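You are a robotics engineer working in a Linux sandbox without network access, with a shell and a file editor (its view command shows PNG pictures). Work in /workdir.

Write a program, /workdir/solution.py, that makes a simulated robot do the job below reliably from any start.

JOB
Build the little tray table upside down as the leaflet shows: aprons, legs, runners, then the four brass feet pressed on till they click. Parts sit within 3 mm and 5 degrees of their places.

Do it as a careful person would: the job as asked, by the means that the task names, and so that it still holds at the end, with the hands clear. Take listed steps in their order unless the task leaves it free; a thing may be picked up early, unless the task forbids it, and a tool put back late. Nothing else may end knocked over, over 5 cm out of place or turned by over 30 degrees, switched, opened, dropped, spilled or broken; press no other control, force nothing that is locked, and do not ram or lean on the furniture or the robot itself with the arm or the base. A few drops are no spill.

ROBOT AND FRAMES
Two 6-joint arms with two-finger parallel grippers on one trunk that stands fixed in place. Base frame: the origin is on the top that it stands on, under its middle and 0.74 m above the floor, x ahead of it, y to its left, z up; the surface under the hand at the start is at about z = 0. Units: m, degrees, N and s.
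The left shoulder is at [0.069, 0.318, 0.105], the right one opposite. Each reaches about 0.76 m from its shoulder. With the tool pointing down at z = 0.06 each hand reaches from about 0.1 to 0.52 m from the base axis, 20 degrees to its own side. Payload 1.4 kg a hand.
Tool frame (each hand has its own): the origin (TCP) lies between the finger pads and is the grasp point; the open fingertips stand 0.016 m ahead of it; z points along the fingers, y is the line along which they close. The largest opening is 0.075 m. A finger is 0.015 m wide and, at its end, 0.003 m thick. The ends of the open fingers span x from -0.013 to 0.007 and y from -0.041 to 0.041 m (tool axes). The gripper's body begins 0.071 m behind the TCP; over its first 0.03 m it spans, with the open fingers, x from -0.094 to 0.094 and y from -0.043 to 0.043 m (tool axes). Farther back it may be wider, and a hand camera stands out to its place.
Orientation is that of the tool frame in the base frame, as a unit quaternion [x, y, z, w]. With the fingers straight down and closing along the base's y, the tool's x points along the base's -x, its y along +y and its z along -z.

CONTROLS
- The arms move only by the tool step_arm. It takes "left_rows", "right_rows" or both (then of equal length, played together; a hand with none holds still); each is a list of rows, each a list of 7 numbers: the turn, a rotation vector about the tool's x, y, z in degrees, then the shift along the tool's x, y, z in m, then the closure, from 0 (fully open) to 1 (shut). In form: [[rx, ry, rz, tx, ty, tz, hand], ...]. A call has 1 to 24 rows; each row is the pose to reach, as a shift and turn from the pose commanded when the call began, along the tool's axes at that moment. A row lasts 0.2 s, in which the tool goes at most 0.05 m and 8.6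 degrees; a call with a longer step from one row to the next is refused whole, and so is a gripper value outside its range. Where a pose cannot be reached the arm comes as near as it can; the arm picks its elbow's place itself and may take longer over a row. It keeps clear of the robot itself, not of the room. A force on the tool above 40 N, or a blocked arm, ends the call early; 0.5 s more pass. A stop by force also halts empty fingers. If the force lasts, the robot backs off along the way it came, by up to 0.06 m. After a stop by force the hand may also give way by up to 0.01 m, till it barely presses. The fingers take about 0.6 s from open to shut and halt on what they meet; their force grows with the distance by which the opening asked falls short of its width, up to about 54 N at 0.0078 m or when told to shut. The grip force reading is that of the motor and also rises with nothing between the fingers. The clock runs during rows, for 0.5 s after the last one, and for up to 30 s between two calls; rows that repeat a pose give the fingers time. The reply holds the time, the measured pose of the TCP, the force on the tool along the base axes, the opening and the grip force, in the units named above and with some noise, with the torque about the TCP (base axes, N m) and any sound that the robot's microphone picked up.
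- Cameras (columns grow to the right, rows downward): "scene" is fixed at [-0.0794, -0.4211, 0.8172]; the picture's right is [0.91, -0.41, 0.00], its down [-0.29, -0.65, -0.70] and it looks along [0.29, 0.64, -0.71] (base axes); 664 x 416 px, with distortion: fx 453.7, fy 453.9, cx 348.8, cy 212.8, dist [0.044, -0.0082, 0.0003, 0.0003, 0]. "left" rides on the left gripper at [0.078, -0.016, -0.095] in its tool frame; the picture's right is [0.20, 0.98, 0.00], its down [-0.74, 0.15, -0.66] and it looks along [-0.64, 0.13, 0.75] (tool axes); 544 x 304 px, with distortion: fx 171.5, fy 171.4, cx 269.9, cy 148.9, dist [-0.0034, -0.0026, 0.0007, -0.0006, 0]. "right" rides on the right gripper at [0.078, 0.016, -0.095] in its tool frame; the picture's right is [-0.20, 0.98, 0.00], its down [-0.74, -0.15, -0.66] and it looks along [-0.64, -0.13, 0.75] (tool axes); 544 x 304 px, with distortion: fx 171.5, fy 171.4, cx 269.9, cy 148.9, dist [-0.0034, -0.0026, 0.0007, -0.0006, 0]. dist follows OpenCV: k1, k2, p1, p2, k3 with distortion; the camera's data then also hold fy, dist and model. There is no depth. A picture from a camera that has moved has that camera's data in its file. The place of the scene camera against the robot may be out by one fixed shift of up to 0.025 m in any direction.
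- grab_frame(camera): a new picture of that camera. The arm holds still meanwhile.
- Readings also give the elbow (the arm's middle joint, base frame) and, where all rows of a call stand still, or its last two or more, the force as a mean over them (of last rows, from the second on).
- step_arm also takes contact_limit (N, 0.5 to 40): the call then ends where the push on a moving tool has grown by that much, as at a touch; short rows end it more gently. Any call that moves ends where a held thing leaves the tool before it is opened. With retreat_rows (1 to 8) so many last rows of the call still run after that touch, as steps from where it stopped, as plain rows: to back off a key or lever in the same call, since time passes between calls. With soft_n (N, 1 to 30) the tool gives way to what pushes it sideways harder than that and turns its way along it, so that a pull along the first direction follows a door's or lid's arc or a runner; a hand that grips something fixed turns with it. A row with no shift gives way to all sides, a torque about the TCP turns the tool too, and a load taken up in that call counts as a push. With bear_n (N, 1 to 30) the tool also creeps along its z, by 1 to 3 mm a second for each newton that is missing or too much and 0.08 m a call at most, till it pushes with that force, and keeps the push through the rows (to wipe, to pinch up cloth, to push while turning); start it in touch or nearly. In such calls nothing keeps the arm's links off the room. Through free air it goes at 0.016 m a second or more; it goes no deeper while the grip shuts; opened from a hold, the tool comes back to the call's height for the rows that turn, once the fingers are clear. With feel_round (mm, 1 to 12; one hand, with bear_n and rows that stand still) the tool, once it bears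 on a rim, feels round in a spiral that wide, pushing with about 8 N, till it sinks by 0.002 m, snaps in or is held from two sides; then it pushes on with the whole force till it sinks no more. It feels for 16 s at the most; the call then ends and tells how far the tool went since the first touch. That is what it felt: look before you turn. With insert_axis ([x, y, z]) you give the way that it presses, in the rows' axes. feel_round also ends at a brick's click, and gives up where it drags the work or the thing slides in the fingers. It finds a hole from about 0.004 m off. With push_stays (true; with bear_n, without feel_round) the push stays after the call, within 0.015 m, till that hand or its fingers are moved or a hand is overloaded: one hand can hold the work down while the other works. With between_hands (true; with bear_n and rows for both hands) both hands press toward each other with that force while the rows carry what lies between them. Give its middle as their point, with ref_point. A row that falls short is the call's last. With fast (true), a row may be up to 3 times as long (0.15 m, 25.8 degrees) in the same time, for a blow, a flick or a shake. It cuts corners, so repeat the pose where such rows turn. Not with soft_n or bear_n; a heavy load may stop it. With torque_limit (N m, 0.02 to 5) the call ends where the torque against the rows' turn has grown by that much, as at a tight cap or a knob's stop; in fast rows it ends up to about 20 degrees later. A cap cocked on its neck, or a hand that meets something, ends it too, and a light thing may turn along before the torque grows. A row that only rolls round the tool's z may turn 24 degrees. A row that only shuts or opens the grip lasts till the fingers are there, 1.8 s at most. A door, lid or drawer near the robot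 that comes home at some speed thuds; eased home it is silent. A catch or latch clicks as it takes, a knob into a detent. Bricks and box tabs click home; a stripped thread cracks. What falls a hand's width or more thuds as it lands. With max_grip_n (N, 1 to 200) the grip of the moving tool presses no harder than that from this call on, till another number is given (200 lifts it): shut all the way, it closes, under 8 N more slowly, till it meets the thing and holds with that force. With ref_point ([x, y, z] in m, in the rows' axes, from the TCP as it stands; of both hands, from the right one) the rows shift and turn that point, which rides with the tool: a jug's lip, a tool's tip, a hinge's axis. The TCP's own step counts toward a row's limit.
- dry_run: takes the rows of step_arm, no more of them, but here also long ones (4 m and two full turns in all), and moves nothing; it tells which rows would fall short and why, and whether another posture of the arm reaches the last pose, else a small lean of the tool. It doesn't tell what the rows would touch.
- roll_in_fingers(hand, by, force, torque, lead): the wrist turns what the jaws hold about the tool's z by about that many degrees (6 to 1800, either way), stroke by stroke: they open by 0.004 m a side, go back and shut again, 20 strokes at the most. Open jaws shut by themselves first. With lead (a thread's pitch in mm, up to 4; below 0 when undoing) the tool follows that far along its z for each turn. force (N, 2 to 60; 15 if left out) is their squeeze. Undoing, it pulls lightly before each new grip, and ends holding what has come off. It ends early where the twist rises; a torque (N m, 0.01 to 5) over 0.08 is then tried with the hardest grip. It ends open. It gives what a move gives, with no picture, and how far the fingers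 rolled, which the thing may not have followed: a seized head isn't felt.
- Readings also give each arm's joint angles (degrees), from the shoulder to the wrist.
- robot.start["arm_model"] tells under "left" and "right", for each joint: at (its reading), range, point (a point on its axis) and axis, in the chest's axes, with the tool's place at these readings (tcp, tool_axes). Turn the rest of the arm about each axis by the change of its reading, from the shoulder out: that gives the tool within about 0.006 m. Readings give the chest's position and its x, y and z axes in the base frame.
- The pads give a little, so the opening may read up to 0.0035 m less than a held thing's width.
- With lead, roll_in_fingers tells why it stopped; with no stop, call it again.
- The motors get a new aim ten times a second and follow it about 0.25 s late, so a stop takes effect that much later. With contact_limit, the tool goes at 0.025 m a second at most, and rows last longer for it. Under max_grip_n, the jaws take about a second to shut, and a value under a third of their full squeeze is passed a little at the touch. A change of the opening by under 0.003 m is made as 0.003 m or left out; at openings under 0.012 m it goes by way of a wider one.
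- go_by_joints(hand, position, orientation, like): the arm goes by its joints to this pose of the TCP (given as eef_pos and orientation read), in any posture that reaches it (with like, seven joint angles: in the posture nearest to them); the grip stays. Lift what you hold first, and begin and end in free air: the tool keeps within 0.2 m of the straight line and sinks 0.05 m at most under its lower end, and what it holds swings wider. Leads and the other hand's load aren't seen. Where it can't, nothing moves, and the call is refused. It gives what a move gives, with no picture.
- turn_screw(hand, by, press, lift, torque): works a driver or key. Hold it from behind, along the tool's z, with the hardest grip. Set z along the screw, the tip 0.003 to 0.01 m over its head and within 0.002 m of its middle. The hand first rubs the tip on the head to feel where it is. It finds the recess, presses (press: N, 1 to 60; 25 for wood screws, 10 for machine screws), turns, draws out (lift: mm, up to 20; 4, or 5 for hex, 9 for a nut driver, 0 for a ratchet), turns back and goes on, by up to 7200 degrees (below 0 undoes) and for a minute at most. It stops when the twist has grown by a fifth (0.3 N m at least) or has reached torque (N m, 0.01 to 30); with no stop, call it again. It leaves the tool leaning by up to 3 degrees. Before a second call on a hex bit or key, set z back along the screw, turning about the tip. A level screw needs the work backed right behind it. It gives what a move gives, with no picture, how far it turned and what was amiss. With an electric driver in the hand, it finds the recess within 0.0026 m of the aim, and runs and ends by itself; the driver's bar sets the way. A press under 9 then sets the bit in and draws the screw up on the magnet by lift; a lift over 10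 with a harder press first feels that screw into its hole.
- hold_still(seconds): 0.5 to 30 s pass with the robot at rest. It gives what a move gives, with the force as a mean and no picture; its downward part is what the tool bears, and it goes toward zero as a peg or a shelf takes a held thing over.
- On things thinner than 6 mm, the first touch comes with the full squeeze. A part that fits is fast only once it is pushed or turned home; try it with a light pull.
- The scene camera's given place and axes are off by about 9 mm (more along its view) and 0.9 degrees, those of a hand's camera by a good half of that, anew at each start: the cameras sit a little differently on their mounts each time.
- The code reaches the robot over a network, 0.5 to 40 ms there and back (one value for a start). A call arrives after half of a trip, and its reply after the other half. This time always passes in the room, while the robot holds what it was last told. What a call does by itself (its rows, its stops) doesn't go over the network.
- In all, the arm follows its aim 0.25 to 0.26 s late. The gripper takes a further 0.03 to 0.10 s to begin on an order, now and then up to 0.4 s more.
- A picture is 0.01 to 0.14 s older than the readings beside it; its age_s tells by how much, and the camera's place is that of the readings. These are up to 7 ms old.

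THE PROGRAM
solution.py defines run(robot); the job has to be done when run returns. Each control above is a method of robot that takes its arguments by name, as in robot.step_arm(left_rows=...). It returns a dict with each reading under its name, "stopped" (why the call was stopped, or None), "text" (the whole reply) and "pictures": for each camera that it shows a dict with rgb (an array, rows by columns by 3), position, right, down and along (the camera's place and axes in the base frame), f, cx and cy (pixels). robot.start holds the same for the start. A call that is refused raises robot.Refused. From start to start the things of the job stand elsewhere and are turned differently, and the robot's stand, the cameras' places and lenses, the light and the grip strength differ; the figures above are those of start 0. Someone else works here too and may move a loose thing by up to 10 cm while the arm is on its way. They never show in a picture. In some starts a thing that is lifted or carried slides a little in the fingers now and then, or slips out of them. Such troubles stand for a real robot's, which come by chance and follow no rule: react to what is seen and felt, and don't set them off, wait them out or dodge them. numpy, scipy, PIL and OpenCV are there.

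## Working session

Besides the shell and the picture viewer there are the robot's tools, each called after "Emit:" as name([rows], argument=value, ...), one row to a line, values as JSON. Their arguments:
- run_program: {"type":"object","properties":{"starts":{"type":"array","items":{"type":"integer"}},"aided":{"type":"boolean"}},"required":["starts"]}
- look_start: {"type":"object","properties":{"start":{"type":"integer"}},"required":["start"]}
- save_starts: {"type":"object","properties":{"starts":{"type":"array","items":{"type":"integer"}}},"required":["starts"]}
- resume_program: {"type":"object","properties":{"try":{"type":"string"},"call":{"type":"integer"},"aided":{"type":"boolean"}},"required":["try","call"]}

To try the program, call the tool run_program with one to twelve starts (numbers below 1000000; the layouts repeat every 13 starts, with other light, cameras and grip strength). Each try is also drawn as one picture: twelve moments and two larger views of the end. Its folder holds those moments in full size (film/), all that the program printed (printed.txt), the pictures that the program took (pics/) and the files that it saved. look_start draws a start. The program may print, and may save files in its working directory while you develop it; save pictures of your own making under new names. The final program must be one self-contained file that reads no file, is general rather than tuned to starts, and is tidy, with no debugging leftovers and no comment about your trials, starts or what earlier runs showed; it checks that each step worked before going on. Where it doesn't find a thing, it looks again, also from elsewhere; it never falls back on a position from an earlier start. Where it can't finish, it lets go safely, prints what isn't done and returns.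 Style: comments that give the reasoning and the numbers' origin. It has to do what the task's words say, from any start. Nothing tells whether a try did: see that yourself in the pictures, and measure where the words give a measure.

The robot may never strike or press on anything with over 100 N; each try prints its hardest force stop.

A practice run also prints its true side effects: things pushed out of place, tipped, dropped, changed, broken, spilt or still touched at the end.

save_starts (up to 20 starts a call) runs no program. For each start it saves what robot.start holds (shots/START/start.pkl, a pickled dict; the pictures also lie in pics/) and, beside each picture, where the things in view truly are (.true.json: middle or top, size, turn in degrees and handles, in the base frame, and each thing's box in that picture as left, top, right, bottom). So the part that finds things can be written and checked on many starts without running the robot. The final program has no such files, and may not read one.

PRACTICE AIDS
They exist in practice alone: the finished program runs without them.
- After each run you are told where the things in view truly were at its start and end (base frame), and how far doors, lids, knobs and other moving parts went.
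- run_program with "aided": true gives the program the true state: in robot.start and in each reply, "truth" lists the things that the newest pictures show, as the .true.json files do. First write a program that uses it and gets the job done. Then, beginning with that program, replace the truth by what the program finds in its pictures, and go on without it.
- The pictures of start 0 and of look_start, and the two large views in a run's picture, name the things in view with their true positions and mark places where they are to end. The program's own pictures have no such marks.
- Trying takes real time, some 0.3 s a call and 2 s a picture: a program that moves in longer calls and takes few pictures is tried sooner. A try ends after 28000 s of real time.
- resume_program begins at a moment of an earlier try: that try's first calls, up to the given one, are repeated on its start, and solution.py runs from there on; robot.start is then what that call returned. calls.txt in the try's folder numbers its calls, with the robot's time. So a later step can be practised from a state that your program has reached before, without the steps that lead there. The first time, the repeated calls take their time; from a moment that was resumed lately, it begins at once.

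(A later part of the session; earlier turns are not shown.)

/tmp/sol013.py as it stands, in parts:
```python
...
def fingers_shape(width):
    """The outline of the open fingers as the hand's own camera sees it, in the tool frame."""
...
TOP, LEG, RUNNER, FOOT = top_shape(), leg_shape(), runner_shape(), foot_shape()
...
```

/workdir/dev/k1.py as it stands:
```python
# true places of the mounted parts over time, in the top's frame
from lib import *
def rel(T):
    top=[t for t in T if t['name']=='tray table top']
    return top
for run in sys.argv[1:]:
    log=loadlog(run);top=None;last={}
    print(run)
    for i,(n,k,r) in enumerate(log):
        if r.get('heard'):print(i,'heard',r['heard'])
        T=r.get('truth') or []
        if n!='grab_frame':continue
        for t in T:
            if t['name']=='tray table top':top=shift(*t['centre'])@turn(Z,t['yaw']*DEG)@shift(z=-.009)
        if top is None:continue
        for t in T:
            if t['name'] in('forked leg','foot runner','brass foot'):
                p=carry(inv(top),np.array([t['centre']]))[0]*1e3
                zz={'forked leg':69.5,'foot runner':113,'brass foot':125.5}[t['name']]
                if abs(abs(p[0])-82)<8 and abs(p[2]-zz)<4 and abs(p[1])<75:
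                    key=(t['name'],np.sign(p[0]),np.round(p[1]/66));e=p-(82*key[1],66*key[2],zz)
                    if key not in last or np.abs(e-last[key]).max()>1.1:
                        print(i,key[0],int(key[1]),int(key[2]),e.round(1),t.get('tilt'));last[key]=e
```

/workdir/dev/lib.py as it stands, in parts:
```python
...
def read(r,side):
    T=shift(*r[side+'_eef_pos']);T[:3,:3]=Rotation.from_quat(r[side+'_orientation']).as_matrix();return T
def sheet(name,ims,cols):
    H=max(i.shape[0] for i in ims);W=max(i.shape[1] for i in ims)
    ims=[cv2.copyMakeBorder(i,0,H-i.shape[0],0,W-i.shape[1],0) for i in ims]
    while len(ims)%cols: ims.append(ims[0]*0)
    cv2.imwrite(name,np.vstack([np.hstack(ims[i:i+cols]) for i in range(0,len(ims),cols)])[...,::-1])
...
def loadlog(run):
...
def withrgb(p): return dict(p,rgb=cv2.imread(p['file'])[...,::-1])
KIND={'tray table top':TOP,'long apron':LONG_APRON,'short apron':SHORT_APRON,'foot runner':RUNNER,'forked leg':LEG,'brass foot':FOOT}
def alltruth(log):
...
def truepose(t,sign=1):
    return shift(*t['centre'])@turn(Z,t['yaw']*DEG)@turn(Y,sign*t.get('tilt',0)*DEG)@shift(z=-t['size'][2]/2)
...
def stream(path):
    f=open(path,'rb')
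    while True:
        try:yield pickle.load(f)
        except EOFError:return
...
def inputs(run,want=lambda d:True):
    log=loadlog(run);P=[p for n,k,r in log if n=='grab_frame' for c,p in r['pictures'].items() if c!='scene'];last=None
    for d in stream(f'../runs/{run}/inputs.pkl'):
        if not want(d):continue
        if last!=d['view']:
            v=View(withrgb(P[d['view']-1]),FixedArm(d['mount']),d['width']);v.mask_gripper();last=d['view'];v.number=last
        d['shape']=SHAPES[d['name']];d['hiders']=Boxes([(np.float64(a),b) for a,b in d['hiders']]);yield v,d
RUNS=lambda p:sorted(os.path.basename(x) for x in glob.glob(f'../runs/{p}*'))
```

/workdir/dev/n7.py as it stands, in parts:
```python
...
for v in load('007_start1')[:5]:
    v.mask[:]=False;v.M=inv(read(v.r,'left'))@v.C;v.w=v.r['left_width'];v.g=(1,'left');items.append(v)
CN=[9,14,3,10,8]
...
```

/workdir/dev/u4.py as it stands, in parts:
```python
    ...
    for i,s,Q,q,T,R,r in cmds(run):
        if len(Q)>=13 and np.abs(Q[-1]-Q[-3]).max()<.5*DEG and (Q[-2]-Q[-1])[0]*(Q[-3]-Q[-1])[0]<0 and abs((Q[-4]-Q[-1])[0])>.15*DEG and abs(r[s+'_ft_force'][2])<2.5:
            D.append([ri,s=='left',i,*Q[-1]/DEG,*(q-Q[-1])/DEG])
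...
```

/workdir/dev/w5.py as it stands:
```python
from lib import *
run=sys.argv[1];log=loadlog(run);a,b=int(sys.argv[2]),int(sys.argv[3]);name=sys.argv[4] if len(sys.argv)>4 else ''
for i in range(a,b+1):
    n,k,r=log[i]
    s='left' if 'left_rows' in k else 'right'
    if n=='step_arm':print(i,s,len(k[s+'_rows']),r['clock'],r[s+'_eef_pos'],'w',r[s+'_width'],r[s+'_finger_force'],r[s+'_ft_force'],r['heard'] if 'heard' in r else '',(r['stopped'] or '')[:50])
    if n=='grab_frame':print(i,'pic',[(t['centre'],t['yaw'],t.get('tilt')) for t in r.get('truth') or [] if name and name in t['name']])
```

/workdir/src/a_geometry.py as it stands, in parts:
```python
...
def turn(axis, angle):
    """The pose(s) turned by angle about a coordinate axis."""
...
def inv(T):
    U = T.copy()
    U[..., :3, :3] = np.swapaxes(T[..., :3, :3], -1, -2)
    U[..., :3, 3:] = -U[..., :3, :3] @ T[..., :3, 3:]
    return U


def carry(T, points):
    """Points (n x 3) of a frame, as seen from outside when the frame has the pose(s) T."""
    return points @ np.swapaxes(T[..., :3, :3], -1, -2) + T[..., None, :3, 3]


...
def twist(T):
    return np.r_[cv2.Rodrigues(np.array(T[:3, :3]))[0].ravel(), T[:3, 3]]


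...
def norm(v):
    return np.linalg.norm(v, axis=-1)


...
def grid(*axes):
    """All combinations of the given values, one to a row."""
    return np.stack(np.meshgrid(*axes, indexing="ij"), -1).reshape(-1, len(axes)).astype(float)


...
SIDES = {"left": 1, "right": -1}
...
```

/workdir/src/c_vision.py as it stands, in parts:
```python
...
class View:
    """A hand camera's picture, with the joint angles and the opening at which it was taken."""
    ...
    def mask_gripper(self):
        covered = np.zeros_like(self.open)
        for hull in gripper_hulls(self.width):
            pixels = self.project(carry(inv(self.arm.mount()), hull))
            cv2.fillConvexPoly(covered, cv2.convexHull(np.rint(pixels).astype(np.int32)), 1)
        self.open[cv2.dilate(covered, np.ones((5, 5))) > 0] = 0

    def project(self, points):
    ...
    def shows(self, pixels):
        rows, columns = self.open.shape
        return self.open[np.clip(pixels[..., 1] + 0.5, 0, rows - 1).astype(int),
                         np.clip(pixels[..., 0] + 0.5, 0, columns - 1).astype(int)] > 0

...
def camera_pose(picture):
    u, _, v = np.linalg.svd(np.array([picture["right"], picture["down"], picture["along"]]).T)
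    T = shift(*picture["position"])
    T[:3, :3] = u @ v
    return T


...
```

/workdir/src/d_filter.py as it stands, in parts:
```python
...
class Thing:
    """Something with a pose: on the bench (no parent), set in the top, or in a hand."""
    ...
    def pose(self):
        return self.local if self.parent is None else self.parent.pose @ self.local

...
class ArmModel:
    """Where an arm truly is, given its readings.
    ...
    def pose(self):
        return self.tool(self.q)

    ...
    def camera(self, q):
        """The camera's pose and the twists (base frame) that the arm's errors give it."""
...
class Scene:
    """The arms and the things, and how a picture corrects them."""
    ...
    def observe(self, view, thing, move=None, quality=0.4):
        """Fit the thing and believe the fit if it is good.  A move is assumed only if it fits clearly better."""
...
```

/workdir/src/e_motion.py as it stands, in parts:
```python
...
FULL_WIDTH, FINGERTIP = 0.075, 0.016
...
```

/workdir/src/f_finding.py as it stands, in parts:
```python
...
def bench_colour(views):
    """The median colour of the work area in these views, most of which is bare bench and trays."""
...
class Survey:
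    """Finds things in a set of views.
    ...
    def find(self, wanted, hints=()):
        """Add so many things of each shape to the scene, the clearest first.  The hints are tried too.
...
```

View /workdir/runs/015_start31/film.png

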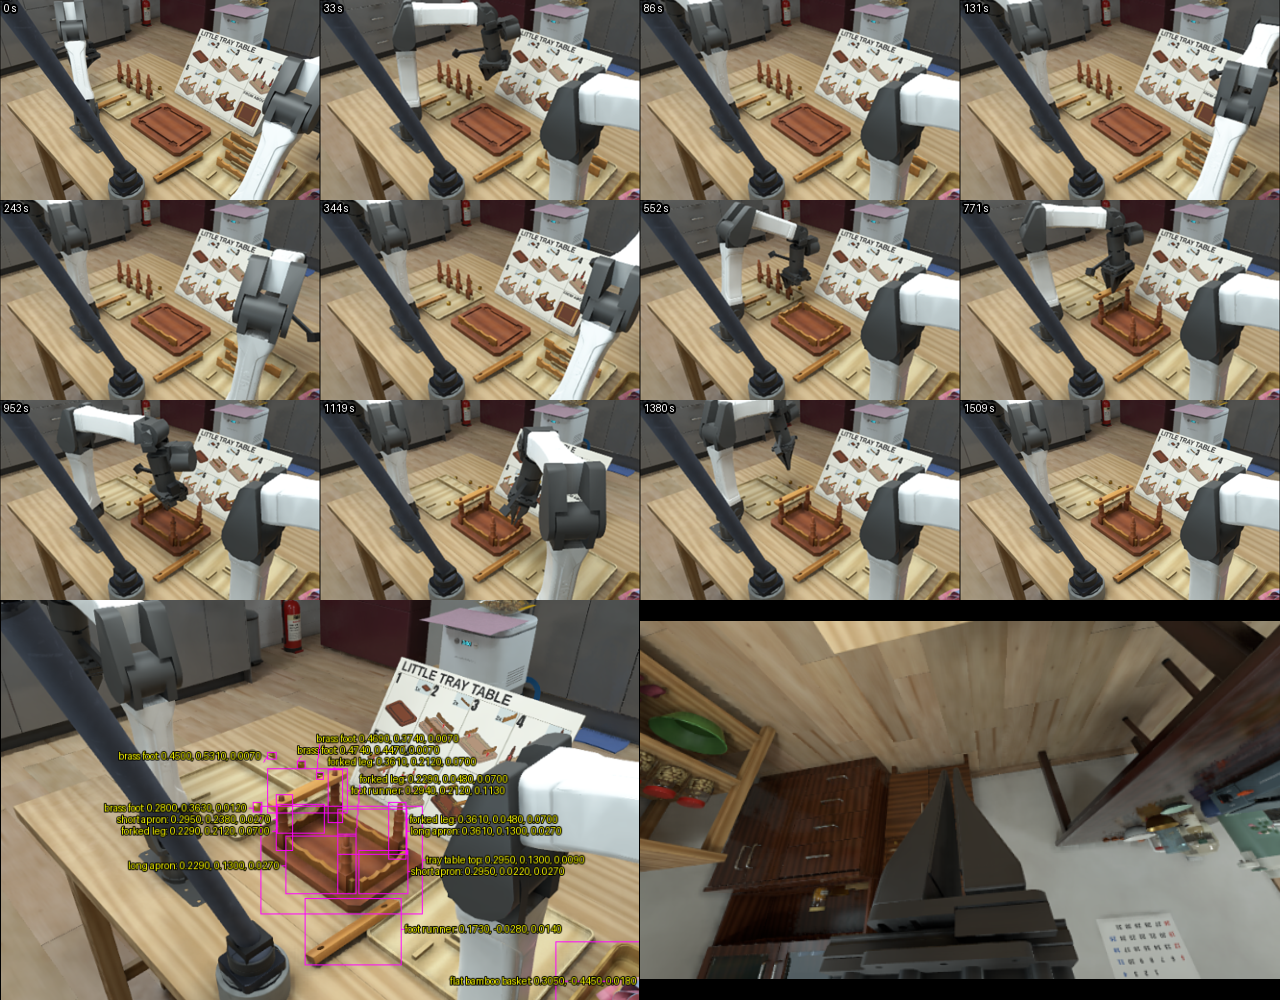

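```bash
cd /workdir/dev && python k1.py 015_start28 | awk '$1>535' | head -30; python w5.py 015_start28 596 612 leg | cut -c1-200; python w5.py 015_start30 878 912 "foot" | cut -c1-260
```

```text
545 foot runner -1 0 [-1.  -0.7  0. ] 0
572 foot runner -1 0 [-1.4  1.3  0. ] 0
572 forked leg -1 1 [-2.2  0.8  0.5] 1
572 forked leg -1 -1 [-0.4  0.8  0.5] 1
575 foot runner -1 0 [-1.  -0.7  0. ] 0
575 forked leg -1 1 [-1.   0.   0.5] 0
575 forked leg -1 -1 [ 0.  -1.2  0.5] 0
596 pic [([0.249, -0.122, 0.07], -13.0, 0), ([0.22, -0.25, 0.07], 167.0, 0), ([0.38, -0.286, 0.07], 168.0, 0), ([0.41, -0.157, 0.07], 167.0, 0), ([0.302, 0.145, 0.012], -90.0, 0)]
597 left 5 1107.5 [0.2469, -0.1114, 0.1395] w 0.0165 53.0 [1.8, -2.9, 7.7]  
598 left 20 1112.1 [0.2464, -0.1135, 0.1633] w 0.0165 52.9 [-0.5, 1.6, -2.0]  
599 pic [([0.249, -0.122, 0.07], -13.0, 0), ([0.22, -0.25, 0.07], 168.0, 0), ([0.38, -0.286, 0.07], 168.0, 0), ([0.41, -0.157, 0.07], 167.0, 0), ([0.302, 0.145, 0.012], -90.0, 0)]
600 left 13 1115.6 [0.2486, -0.1126, 0.1536] w 0.0165 52.7 [-1.7, 4.4, -2.9]  
601 left 10 1118.1 [0.2499, -0.1134, 0.1467] w 0.0165 53.2 [-0.6, 1.7, -2.1]  
602 pic [([0.249, -0.122, 0.07], -13.0, 0), ([0.22, -0.25, 0.07], 168.0, 0), ([0.38, -0.286, 0.07], 168.0, 0), ([0.41, -0.157, 0.07], 167.0, 0), ([0.302, 0.145, 0.012], -90.0, 0)]
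603 left 5 1119.9 [0.248, -0.1115, 0.1393] w 0.0165 52.5 [1.0, -1.7, 6.2]  
604 left 8 1122.0 [0.249, -0.111, 0.1754] w 0.0165 52.8 [-3.8, 6.8, -4.1]  
605 left 2 1123.0 [0.2485, -0.1112, 0.1871] w 0.0165 53.0 [0.5, -1.7, 0.7]  
606 left 20 1127.5 [0.3065, 0.4437, 0.2536] w 0.0165 53.1 [1.8, 1.6, 2.6]  
607 left 8 1129.6 [0.1541, 0.5015, 0.2499] w 0.0165 52.6 [1.1, 1.4, 0.5]  
608 pic [([0.302, -0.134, 0.047], -9.0, 90), ([0.269, -0.262, 0.047], 164.0, 90), ([0.38, -0.286, 0.07], 168.0, 0), ([0.41, -0.157, 0.07], 167.0, 0)]
609 left 15 1133.2 [0.2359, 0.4427, 0.2458] w 0.0165 52.7 [1.4, 0.0, -0.6]  
610 pic [([0.302, -0.134, 0.047], -9.0, 90), ([0.269, -0.262, 0.047], 164.0, 90), ([0.38, -0.286, 0.07], 168.0, 0), ([0.41, -0.157, 0.07], 167.0, 0)]
611 left 8 1135.6 [0.2578, 0.1883, 0.2461] w 0.0165 53.2 [-2.0, 1.6, -2.9]  
612 pic [([0.302, -0.134, 0.047], -9.0, 90), ([0.269, -0.262, 0.047], 164.0, 90), ([0.38, -0.286, 0.07], 168.0, 0), ([0.41, -0.157, 0.07], 167.0, 0), ([0.302, 0.145, 0.012], -90.0, 0)]
878 right 5 1668.6 [0.371, -0.2187, 0.1329] w 0.0163 58.4 [0.0, 0.6, 8.9]  
879 right 19 1672.9 [0.3755, -0.2225, 0.1517] w 0.0163 57.8 [-2.8, -1.7, -2.0]  
880 pic [([0.199, -0.204, 0.113], -74.0, 0), ([0.357, -0.16, 0.113], 106.0, 0), ([0.456, 0.295, 0.007], -76.0, 0), ([0.376, -0.226, 0.144], 136.0, 2), ([0.181, -0.141, 0.126], -115.0, 0), ([0.339, -0.096, 0.126], 144.0, 0)]
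881 right 13 1676.2 [0.3746, -0.2223, 0.1435] w 0.0163 58.2 [-1.5, -1.9, -0.8]  
882 right 10 1678.8 [0.3756, -0.2234, 0.1419] w 0.0163 58.1 [-1.1, -0.2, 1.4]  
883 pic [([0.199, -0.204, 0.113], -74.0, 0), ([0.358, -0.161, 0.113], 107.0, 0), ([0.456, 0.295, 0.007], -76.0, 0), ([0.377, -0.227, 0.135], 144.0, 3), ([0.181, -0.141, 0.126], -115.0, 0), ([0.339, -0.097, 0.126], 144.0, 1)]
884 right 5 1680.4 [0.3726, -0.2214, 0.1401] w 0.0163 57.6 [-1.4, 0.7, 11.0]  
885 right 5 1681.9 [0.3721, -0.2188, 0.1399] w 0.0163 58.0 [0.3, 0.0, 13.5]  
886 right 5 1683.4 [0.3724, -0.2202, 0.1391] w 0.0163 58.0 [-0.8, -0.7, 18.0]  
887 right 5 1685.0 [0.3734, -0.2197, 0.1384] w 0.0163 58.5 [-1.5, -0.6, 22.0]  
888 right 5 1686.5 [0.3711, -0.2163, 0.1311] w 0.0166 58.2 [-0.3, -2.2, 22.9]  
889 right 20 1691.0 [0.3718, -0.2172, 0.1487] w 0.0166 58.2 [-0.3, 0.3, -1.1]  
890 right 5 1692.5 [0.3723, -0.2168, 0.1485] w 0.0166 58.3 [-0.6, -0.7, -1.3]  
891 pic [([0.199, -0.204, 0.113], -74.0, 0), ([0.355, -0.155, 0.121], 106.0, 5), ([0.456, 0.295, 0.007], -76.0, 0), ([0.373, -0.219, 0.142], 146.0, 17), ([0.181, -0.141, 0.126], -115.0, 0), ([0.337, -0.091, 0.129], 144.0, 3)]
892 right 14 1696.0 [0.3726, -0.2179, 0.1551] w 0.0166 58.0 [-0.8, -0.6, -0.8]  
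893 pic [([0.199, -0.204, 0.113], -74.0, 0), ([0.357, -0.16, 0.113], 106.0, 0), ([0.456, 0.295, 0.007], -76.0, 0), ([0.374, -0.221, 0.149], 145.0, 15), ([0.181, -0.141, 0.126], -114.0, 0), ([0.34, -0.096, 0.126], 144.0, 0)]
894 right 13 1699.2 [0.3719, -0.2172, 0.1482] w 0.0166 57.8 [-2.5, -2.8, -2.2]  
895 right 10 1701.7 [0.374, -0.2215, 0.142] w 0.0166 58.1 [-0.4, -1.6, 0.0]  
896 pic [([0.199, -0.204, 0.113], -74.0, 0), ([0.358, -0.161, 0.113], 106.0, 0), ([0.456, 0.295, 0.007], -76.0, 0), ([0.375, -0.225, 0.136], 145.0, 15), ([0.181, -0.141, 0.126], -114.0, 0), ([0.34, -0.097, 0.126], 144.0, 0)]
897 right 5 1703.3 [0.3721, -0.2199, 0.1405] w 0.0166 57.9 [0.6, 0.3, 8.6]  
898 right 5 1704.9 [0.3722, -0.2201, 0.1401] w 0.0166 58.0 [-0.7, 0.0, 11.8]  
899 right 5 1706.4 [0.3725, -0.2194, 0.1397] w 0.0166 58.3 [-1.0, -0.9, 15.7]  
900 right 5 1707.9 [0.3729, -0.2197, 0.1392] w 0.0166 58.3 [-0.8, -0.4, 20.4]  
901 right 5 1709.4 [0.3701, -0.2186, 0.1339] w 0.0166 57.7 [0.6, -1.4, 6.3]  
902 right 14 1712.8 [0.3692, -0.2161, 0.1667] w 0.0166 57.7 [-0.9, 0.1, -2.7]  
903 right 2 1713.7 [0.369, -0.2167, 0.18] w 0.0166 58.1 [2.1, 2.2, 0.7]  
904 right 20 1718.2 [0.187, -0.5527, 0.2259] w 0.0166 58.0 [-0.2, 0.1, -1.0]  
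905 right 8 1720.3 [0.0594, -0.5803, 0.2527] w 0.0166 57.7 [0.1, -3.0, 2.1]  
906 left 1 1721.2 [0.0597, 0.5795, 0.2533] w 0.0044 0.0 [-0.5, 0.8, 0.0]  
907 left 7 1723.2 [0.179, 0.4333, 0.1882] w 0.0044 0.1 [0.5, 2.0, 2.3]  
908 pic [([0.198, -0.192, 0.12], -72.0, 6), ([0.376, -0.133, 0.126], 103.0, 21), ([0.456, 0.295, 0.007], -76.0, 0), ([0.051, -0.587, 0.238], -54.0, 55), ([0.178, -0.127, 0.126], -115.0, 7), ([0.364, -0.068, 0.124], 142.0, 20)]
909 left 15 1726.7 [0.2159, 0.3781, 0.1859] w 0.0044 0.1 [-0.8, 0.4, 0.0]  
910 pic [([0.198, -0.192, 0.12], -72.0, 6), ([0.376, -0.133, 0.126], 103.0, 21), ([0.456, 0.295, 0.007], -76.0, 0), ([0.051, -0.587, 0.238], -54.0, 55), ([0.178, -0.127, 0.126], -115.0, 7), ([0.364, -0.068, 0.124], 142.0, 20)]
911 left 7 1728.7 [0.1681, 0.1577, 0.1875] w 0.0044 0.0 [-0.1, -0.7, -1.9]  
912 pic [([0.198, -0.192, 0.12], -72.0, 6), ([0.376, -0.133, 0.126], 103.0, 21), ([0.456, 0.295, 0.007], -76.0, 0), ([0.051, -0.587, 0.238], -54.0, 55), ([0.178, -0.127, 0.126], -115.0, 7), ([0.364, -0.068, 0.124], 142.0, 20)]
```

```bash
cd /workdir/dev && cat > u5.py <<'E'
# believed against true offset of the held part at 'seen' and 'down'
from lib import *
import re
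def nums(s):return np.array([float(x) for x in re.findall(r'-?\d+\.?\d*(?:e-?\d+)?',s)])
ZC={'forked leg':69.5,'foot runner':113,'brass foot':125.5,'long apron':27,'short apron':27}
for run in RUNS(sys.argv[1]):
    log=loadlog(run);top=None;L={}
    kind=None;first=False;slid=0
    for line in open(f'../runs/{run}/log.txt'):
        w=line.split()
        if len(w)<3 or not w[0].isdigit():continue
        if w[2]=='MOVE':
            kind=w[3] if w[3] not in('long','short') else w[3]+' apron';first=True;slid=0;rest=line
            g=re.findall(r'\[[^\]]*\]',line);goal=nums(g[1]) if len(g)>2 else None
        if w[2]=='SLID':slid=1
        if w[2]=='down' and first and kind==sys.argv[2] and not slid:
            i=int(w[0]);b=nums(line[line.index('['):])[:6];first=False
            for j in range(i,0,-1):
                tt=[t for t in log[j][2].get('truth') or [] if t['name']=='tray table top']
                if tt:break
            top=truepose(tt[0]);c=[(carry(inv(top),np.array([t['centre']]))[0]*1e3,t) for t in log[i][2]['truth'] if kind in t['name']]
            best=None
            for sg in (1,-1):
                for p,t in c:
                    e=p*(sg,sg,1)-(goal[0],goal[1],ZC[t['name']])
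                    if abs(e[0])<8 and abs(e[1])<8 and (best is None or abs(e[2]-b[5])<abs(best[2]-b[5])):best=e
            s='left' if 'left' in rest else 'right'
            print(run,i,s[0],'believed z %.1f'%b[5],'true z',best[2].round(1) if best is not None else None,'F',log[i-1][2][s+'_ft_force'][2],'tilt %.0f'%norm(nums(g[2])[:2]))
E
python u5.py 01 foot
```

```text
013_start13 346 l believed z 0.1 true z None F 0.5 tilt 6
013_start13 375 l believed z -0.9 true z None F 1.2 tilt 5
013_start13 403 l believed z 0.9 true z None F -0.2 tilt 5
013_start13 432 l believed z 1.5 true z None F -1.4 tilt 11
013_start22 354 l believed z 0.2 true z None F 0.8 tilt 5
013_start22 384 l believed z 1.0 true z None F 0.4 tilt 5
013_start22 414 l believed z 0.8 true z None F 0.7 tilt 10
013_start22 444 l believed z 1.2 true z None F 0.1 tilt 10
014_start13 399 l believed z 2.4 true z 1.5 F 3.0 tilt 9
014_start13 424 l believed z 5.3 true z 8.5 F 9.1 tilt 5
014_start22 375 l believed z 1.4 true z 1.5 F 4.1 tilt 5
014_start22 399 l believed z 1.0 true z 1.5 F 3.1 tilt 5
014_start22 497 l believed z 1.2 true z 1.5 F 6.4 tilt 10
014_start22 527 l believed z 6.0 true z 8.5 F 7.2 tilt 11
015_start26 500 l believed z -0.3 true z 1.5 F 3.8 tilt 5
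015_start26 570 l believed z -0.5 true z 0.5 F 2.1 tilt 5
015_start26 602 l believed z -0.1 true z 0.5 F 2.0 tilt 10
015_start27 381 l believed z 0.7 true z 1.5 F 2.2 tilt 11
015_start27 492 l believed z 9.4 true z 9.5 F 5.0 tilt 10
015_start27 745 l believed z 1.3 true z 1.5 F 5.0 tilt 5
015_start27 933 l believed z 0.9 true z 0.5 F 0.4 tilt 15
015_start28 487 r believed z -0.9 true z 1.5 F 0.3 tilt 7
015_start28 516 r believed z 1.4 true z 1.5 F 2.5 tilt 27
015_start28 545 l believed z -5.7 true z 0.5 F 1.6 tilt 22
015_start29 386 l believed z 0.7 true z 1.5 F 3.5 tilt 10
015_start29 519 l believed z 0.4 true z 1.5 F 3.5 tilt 10
015_start29 549 l believed z 1.3 true z 1.5 F 6.0 tilt 10
015_start30 691 r believed z -0.3 true z 1.5 F 3.0 tilt 15
015_start30 804 l believed z -0.1 true z 1.5 F 1.2 tilt 20
015_start36 392 l believed z 1.2 true z 1.5 F 4.7 tilt 5
015_start37 368 l believed z -0.4 true z 1.5 F 3.5 tilt 11
015_start37 424 l believed z 1.9 true z 1.5 F 2.0 tilt 10
```

```bash
cd /workdir/dev && cp ../solution.py v015.py && cp -r ../src src015 && cat z3.py z5.py fake.py ed.py; ./L 015_start26 118 142 | cut -c1-130; ./LL 015_start26 136 140
```

```text
from z1 import *
def bench(S,V):
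    for a in S.arms:
        C=[]
        for v in V:
            if v.arm is a:
                p=carry(inv(a.camera(v.q)[0]),G[40:230:5,80:-80:5].reshape(-1,3));px=v.project(p);px=px[v.shows(px)&(p[:,2]>.03)]
                if len(px):C.append(chroma(v.colours(px[None]))[0])
        a.bench_colour=np.median(np.vstack(C),0)
    for v in V:v.tints=tints(v)
if __name__=='__main__':
  ims=[]
  for run in sys.argv[1:]:
    S,V,T=load(run);bench(S,V);O=Overview(V);t=time.time()
    L=O.layer(.018,lambda v:v.tints[...,0]);print(time.time()-t)
    (P,sc),=O.peaks(L,.13,.095,np.arange(0,180,4)*DEG,1);print(time.time()-t)
    tt=truepose([t for t in T if t['name']=='tray table top'][0]);print(run,sc,twist(inv(tt)@P)*SC)
    top=S.add(TOP,P,spread((.01,.01,4),(12,12,.1)))
    def vis(v,t):
        e,_=S.expect(v,t);return len(Outline(v,t.shape,e,S.hiders(v,t)))/(norm(e[:3,3])+.1)**2
    for v in sorted(V,key=lambda v:-vis(v,top)):
        if vis(v,top)>400:S.begin(v);f=S.observe(v,top,quality=.6);print(v.arm.side[0],f.points,round(f.quality,2),round(f.surprise,1),end=' | ')
    print(twist(inv(tt)@top.pose)*SC)
    W=O.layer(.02,lambda v:v.tints[...,1]);B=O.layer(.012,lambda v:v.tints[...,2]);Pp=O.layer(.01,lambda v:v.tints[...,3])
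    R=np.min([O.layer(h,lambda v:v.tints[...,0]) for h in(.03,.06,.09)],0)
    im=np.stack([R+Pp*.5,W+Pp*.5,B*2+Pp*.5],-1);im[...,1]+=B
    ims.append(cv2.resize((np.clip(im,0,1)*255).astype('u1')[::-1,::-1],None,fx=1.2,fy=1.2))
  sheet('../pics/a.png',ims,2)
from z4 import *
import lib
LOGN=[]
lib.note=lambda *a:LOGN.append(a)
ims=[]
for run in sys.argv[1:]:
    S,V,T=load(run);bench(S,V);O=Survey(S,V);t=time.time();LOGN.clear()
    for w,g in (({TOP:1},1),({LEAFLET:1},2),({BASKET:1},2),({LONG_APRON:2,SHORT_APRON:2,RUNNER:2},10),({LEG:4},7),({FOOT:4},8)):O.find(w)
    O.square_up([t for t in S.things if t.shape is LEG])
    print(run,round(time.time()-t),len(S.things),'of',sum(x['name'] in KIND for x in T)+2)
    top=S.things[0];tt=truepose([t for t in T if t['name']=='tray table top'][0]);fix=tt@inv(top.pose if abs(twist(inv(tt)@top.pose)[2])<1 else top.pose@turn(Z,np.pi))
    for th in S.things[1:]:
        if th.shape in KIND.values():
            e=err(T,th.shape,fix@th.pose,top);v=[float(x) for x in e.replace('[',' ').replace(']',' ').replace('yaw','').split()[-4:]] if e!='none' else [99]*4
            if not e.startswith('TRUE') or max(map(abs,v[:3]))>4.5 or (abs(v[3])>1.5 and th.shape is not FOOT):print('   ',th.shape.name,e)
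        elif th.shape is LEAFLET:
            x=[t for t in T if 'leaflet' in t['name']][0];print('    leaflet',(twist(inv(shift(*x['centre'][:2])@turn(Z,x['yaw']*DEG)@shift(y=-.0665))@fix@th.pose)*SC).round(1))
    for sh in SEARCHES:
        a=[x for x in LOGN if x[1]==sh.name and x[6]];b=[x for x in LOGN if x[1]==sh.name and not x[6] and all(norm(x[2][:2]-y[2][:2])>70 for y in LOGN if y[6])]
        print('  ',sh.name[:5],' '.join('%.2f'%x[3] for x in a),end=';')
    print();ims.append(np.repeat(np.clip(O.roughness()*2000,0,255).astype('u1')[::-1,::-1,None],3,2))
sheet('../pics/%s.png'%sys.argv[1],ims,2)
if len(sys.argv)==2:
    for x in LOGN:print(x[1],x[2].round(),'%.2f/%.2f/%.0f'%x[3:6],x[6])
    for t in T:print(t['name'],(truepose(t)[:3,3]*1e3).round() if 'size' in t else '',t.get('yaw'),t.get('tilt'))
# kinematic stand-in, to catch programming errors before a run
from lib import *
class Fake:
    class Refused(Exception):pass
    def __init__(s,n):
        s.start=pickle.load(open(f'/workdir/shots/{n}/start.pkl','rb'));s.T={h:read(s.start,h) for h in SIDES};s.w={h:.075 for h in SIDES};s.t=0;s.rows=0
    def reply(s):
        r=dict(s.start);r['stopped']=None;r['clock']=s.t
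        for h in SIDES:r[h+'_eef_pos']=s.T[h][:3,3].tolist();r[h+'_orientation']=Rotation.from_matrix(s.T[h][:3,:3]).as_quat().tolist();r[h+'_width']=s.w[h]
        return r
    def step_arm(s,**k):
        for h in SIDES:
            if h+'_rows' in k:
                R=k[h+'_rows'];assert len(R)<=24;P=s.T[h]
                for r in R:
                    T=s.T[h]@delta(np.array(r[:6])*np.repeat([DEG,1],3));d=twist(inv(P)@T);assert norm(d[:3])<8.6*DEG and norm(d[3:])<.05,d;P=T
                s.T[h]=P;s.w[h]=.075*(1-R[-1][6]);s.t+=.2*len(R)+.5
        return s.reply()
    def dry_run(s,**k):print('dry');return dict(text='ok')
    def go_by_joints(s,**k):return s.reply()
    def grab_frame(s,camera):
        if camera!='scene':print(camera,s.T[camera][:3,3],solve(arm_base(camera),s.T[camera]).__truediv__(DEG).round())
        return dict(pictures=s.start['pictures'])
if __name__=='__main__':
    os.chdir('/tmp');exec(open('/workdir/dev/rec.py').read());exec(open('/workdir/dev/'+sys.argv[1]).read());t=time.time();run(Fake(int(sys.argv[2])));print(time.time()-t)
import os;os.chdir('/workdir/src')
def sub(f,a,b):
    f=[x for x in sorted(os.listdir('.')) if x.startswith(f)][0] if '/' not in f else f
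    s=open(f).read();assert s.count(a)==1,(f,a,s.count(a));open(f,'w').write(s.replace(a,b))
def between(f,a,b,new):
    f=[x for x in sorted(os.listdir('.')) if x.startswith(f)][0] if '/' not in f else f
    s=open(f).read();assert s.count(a)==1,(f,a,s.count(a));i=s.index(a);j=s.index(b,i) if b else len(s);open(f,'w').write(s[:i]+new+s[j:])
 119  239.3 at part [-0.68  0.83  0.29]
 123  242.4 MOVE long apron left held [404.92 -60.09  44.74] [ 0. 66. 11.] True 0.77 [ 16.05  -0.   179.28 -43.61  -0.   -29.73]
 127  249.3 seen 0 [ 0.23 -0.14  0.1   0.9   1.15  9.  ]
 129  252.9 seen 0 [-0.15 -0.15  0.09  1.47 -0.67 10.67]
 131  256.4 seen 0 [ 0.04 -0.17  0.14  1.25  0.7   8.6 ]
 132  259.8 lowered [-0.16  0.21 -0.13 -2.05 -0.46  4.75]
 133  262.1 lowered [-0.59  0.75 -0.   -4.02 -0.62  0.73]
 134  262.1 down [-0.67  0.7  -0.02 -3.55 -0.06  0.52] 1.79
 139  267.4 check long apron 98 0.47 True 0.79 2566.0
 139  267.4 released [-0.64  1.29  0.42 -5.72  0.39  3.85] False
 139  267.4 SETBACK a long apron isn't seated
 139  267.4 check long apron 98 0.47 True 0.79 2566.0
 139  267.4 released [-0.64  1.29  0.42 -5.72  0.39  3.85] False
 139  267.4 SETBACK a long apron isn't seated
```

```bash
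cd /workdir/dev && cat > sv.py <<'E'
# the surveys of a recorded run, as views on a fresh scene
from lib import *
import lib
lib.note=lambda *a:None
def surveys(run):
    log=loadlog(run);P=[]
    for i,(n,k,r) in enumerate(log):
        if 'left_width' in r:last=r
        if n=='grab_frame' and k['camera']!='scene':P.append((i,k['camera'],r['pictures'][k['camera']],last[k['camera']+'_width'],r.get('truth') or []))
    used={d['view'] for d in stream(f'../runs/{run}/inputs.pkl')}
    groups=[[]]
    for n,p in enumerate(P[2:],3):
        if n in used:
            if groups[-1]:groups.append([])
        else:groups[-1].append(p)
    out=[]
    for g in groups:
        cuts=[0]+[i for i in range(1,len(g)) if g[i][1]=='left' and g[i-1][1]=='right'][1::2]+[len(g)]
        out+=[g[a:b] for a,b in zip(cuts,cuts[1:]) if b-a>12]
    return log,P[:2],out
def load(run,which=0,data=None):
    log,wake,out=data or surveys(run);st=log[0][2]
    arms={s:ArmModel(s,inv(read(st,s))@camera_pose(st['pictures'][s])) for s in SIDES};S=Scene(list(arms.values()))
    for i,s,p,w,t in wake:S.observe(View(withrgb(p),arms[s],w),Thing(fingers_shape(FULL_WIDTH),np.eye(4),arms[s]))
    V=[];T=[]
    for i,s,p,w,tr in out[which]:
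        v=View(withrgb(p),arms[s],w);v.mask_gripper();v.call=i;V.append(v)
        T+=[t for t in tr if not any(o['name']==t['name'] and norm(np.subtract(o['centre'],t['centre']))<.004 for o in T)]
    for s,a in arms.items():a.bench_colour=bench_colour([v for v in V if v.arm is a][:9])
    return S,V,T
def tofix(T,top):
    tt=truepose([t for t in T if t['name']=='tray table top'][0])
    return tt@inv(top.pose if abs(twist(inv(tt)@top.pose)[2])<1.5 else top.pose@turn(Z,np.pi))
E
cat > u6.py <<'E'
from sv import *
run=sys.argv[1];S,V,T=load(run,int(sys.argv[2]));O=Survey(S,V);top,=O.find({TOP:1});fix=tofix(T,top);ims=[]
for name in('leg tray','apron tray'):
    t=[t for t in T if t['name']==name][0];P=inv(fix)@truepose(t);print(t)
    for h in (.015,):
        G=grid(np.arange(-.16,.16,.0004),np.arange(-.17,.17,.0004),(h,))[:,[1,0,2]].reshape(800,-1,3)[::-1]
        best=sorted(V,key=lambda v:-(v.shows(v.project(carry(inv(v.arm.camera(v.q)[0])@P,G[::20,::20]))).mean()/norm(v.arm.camera(v.q)[0][:3,3]-P[:3,3])**2))[:2]
        for v in best:
            px=v.project(carry(inv(v.arm.camera(v.q)[0])@P,G));im=cv2.remap(v.rgb,px.astype('f4'),None,cv2.INTER_CUBIC);im=np.clip((im-im.mean((0,1)))*1.6+150,0,255).astype('u1')
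            for k in range(-15,16,5):
                cv2.line(im,(425+k*25,0),(425+k*25,12),(255,0,0));cv2.line(im,(0,400+k*25),(12,400+k*25),(255,0,0))
            ims.append(im);print((inv(P)@v.arm.camera(v.q)[0])[:3,3])
sheet('../pics/a.png',ims,2)
E
python u6.py 015_start32 3
```

```text
Traceback (most recent call last):
  File "/workdir/dev/u6.py", line 2, in <module>
    run=sys.argv[1];S,V,T=load(run,int(sys.argv[2]));O=Survey(S,V);top,=O.find({TOP:1});fix=tofix(T,top);ims=[]
                                                                   ^^^^
ValueError: not enough values to unpack (expected 1, got 0)
```

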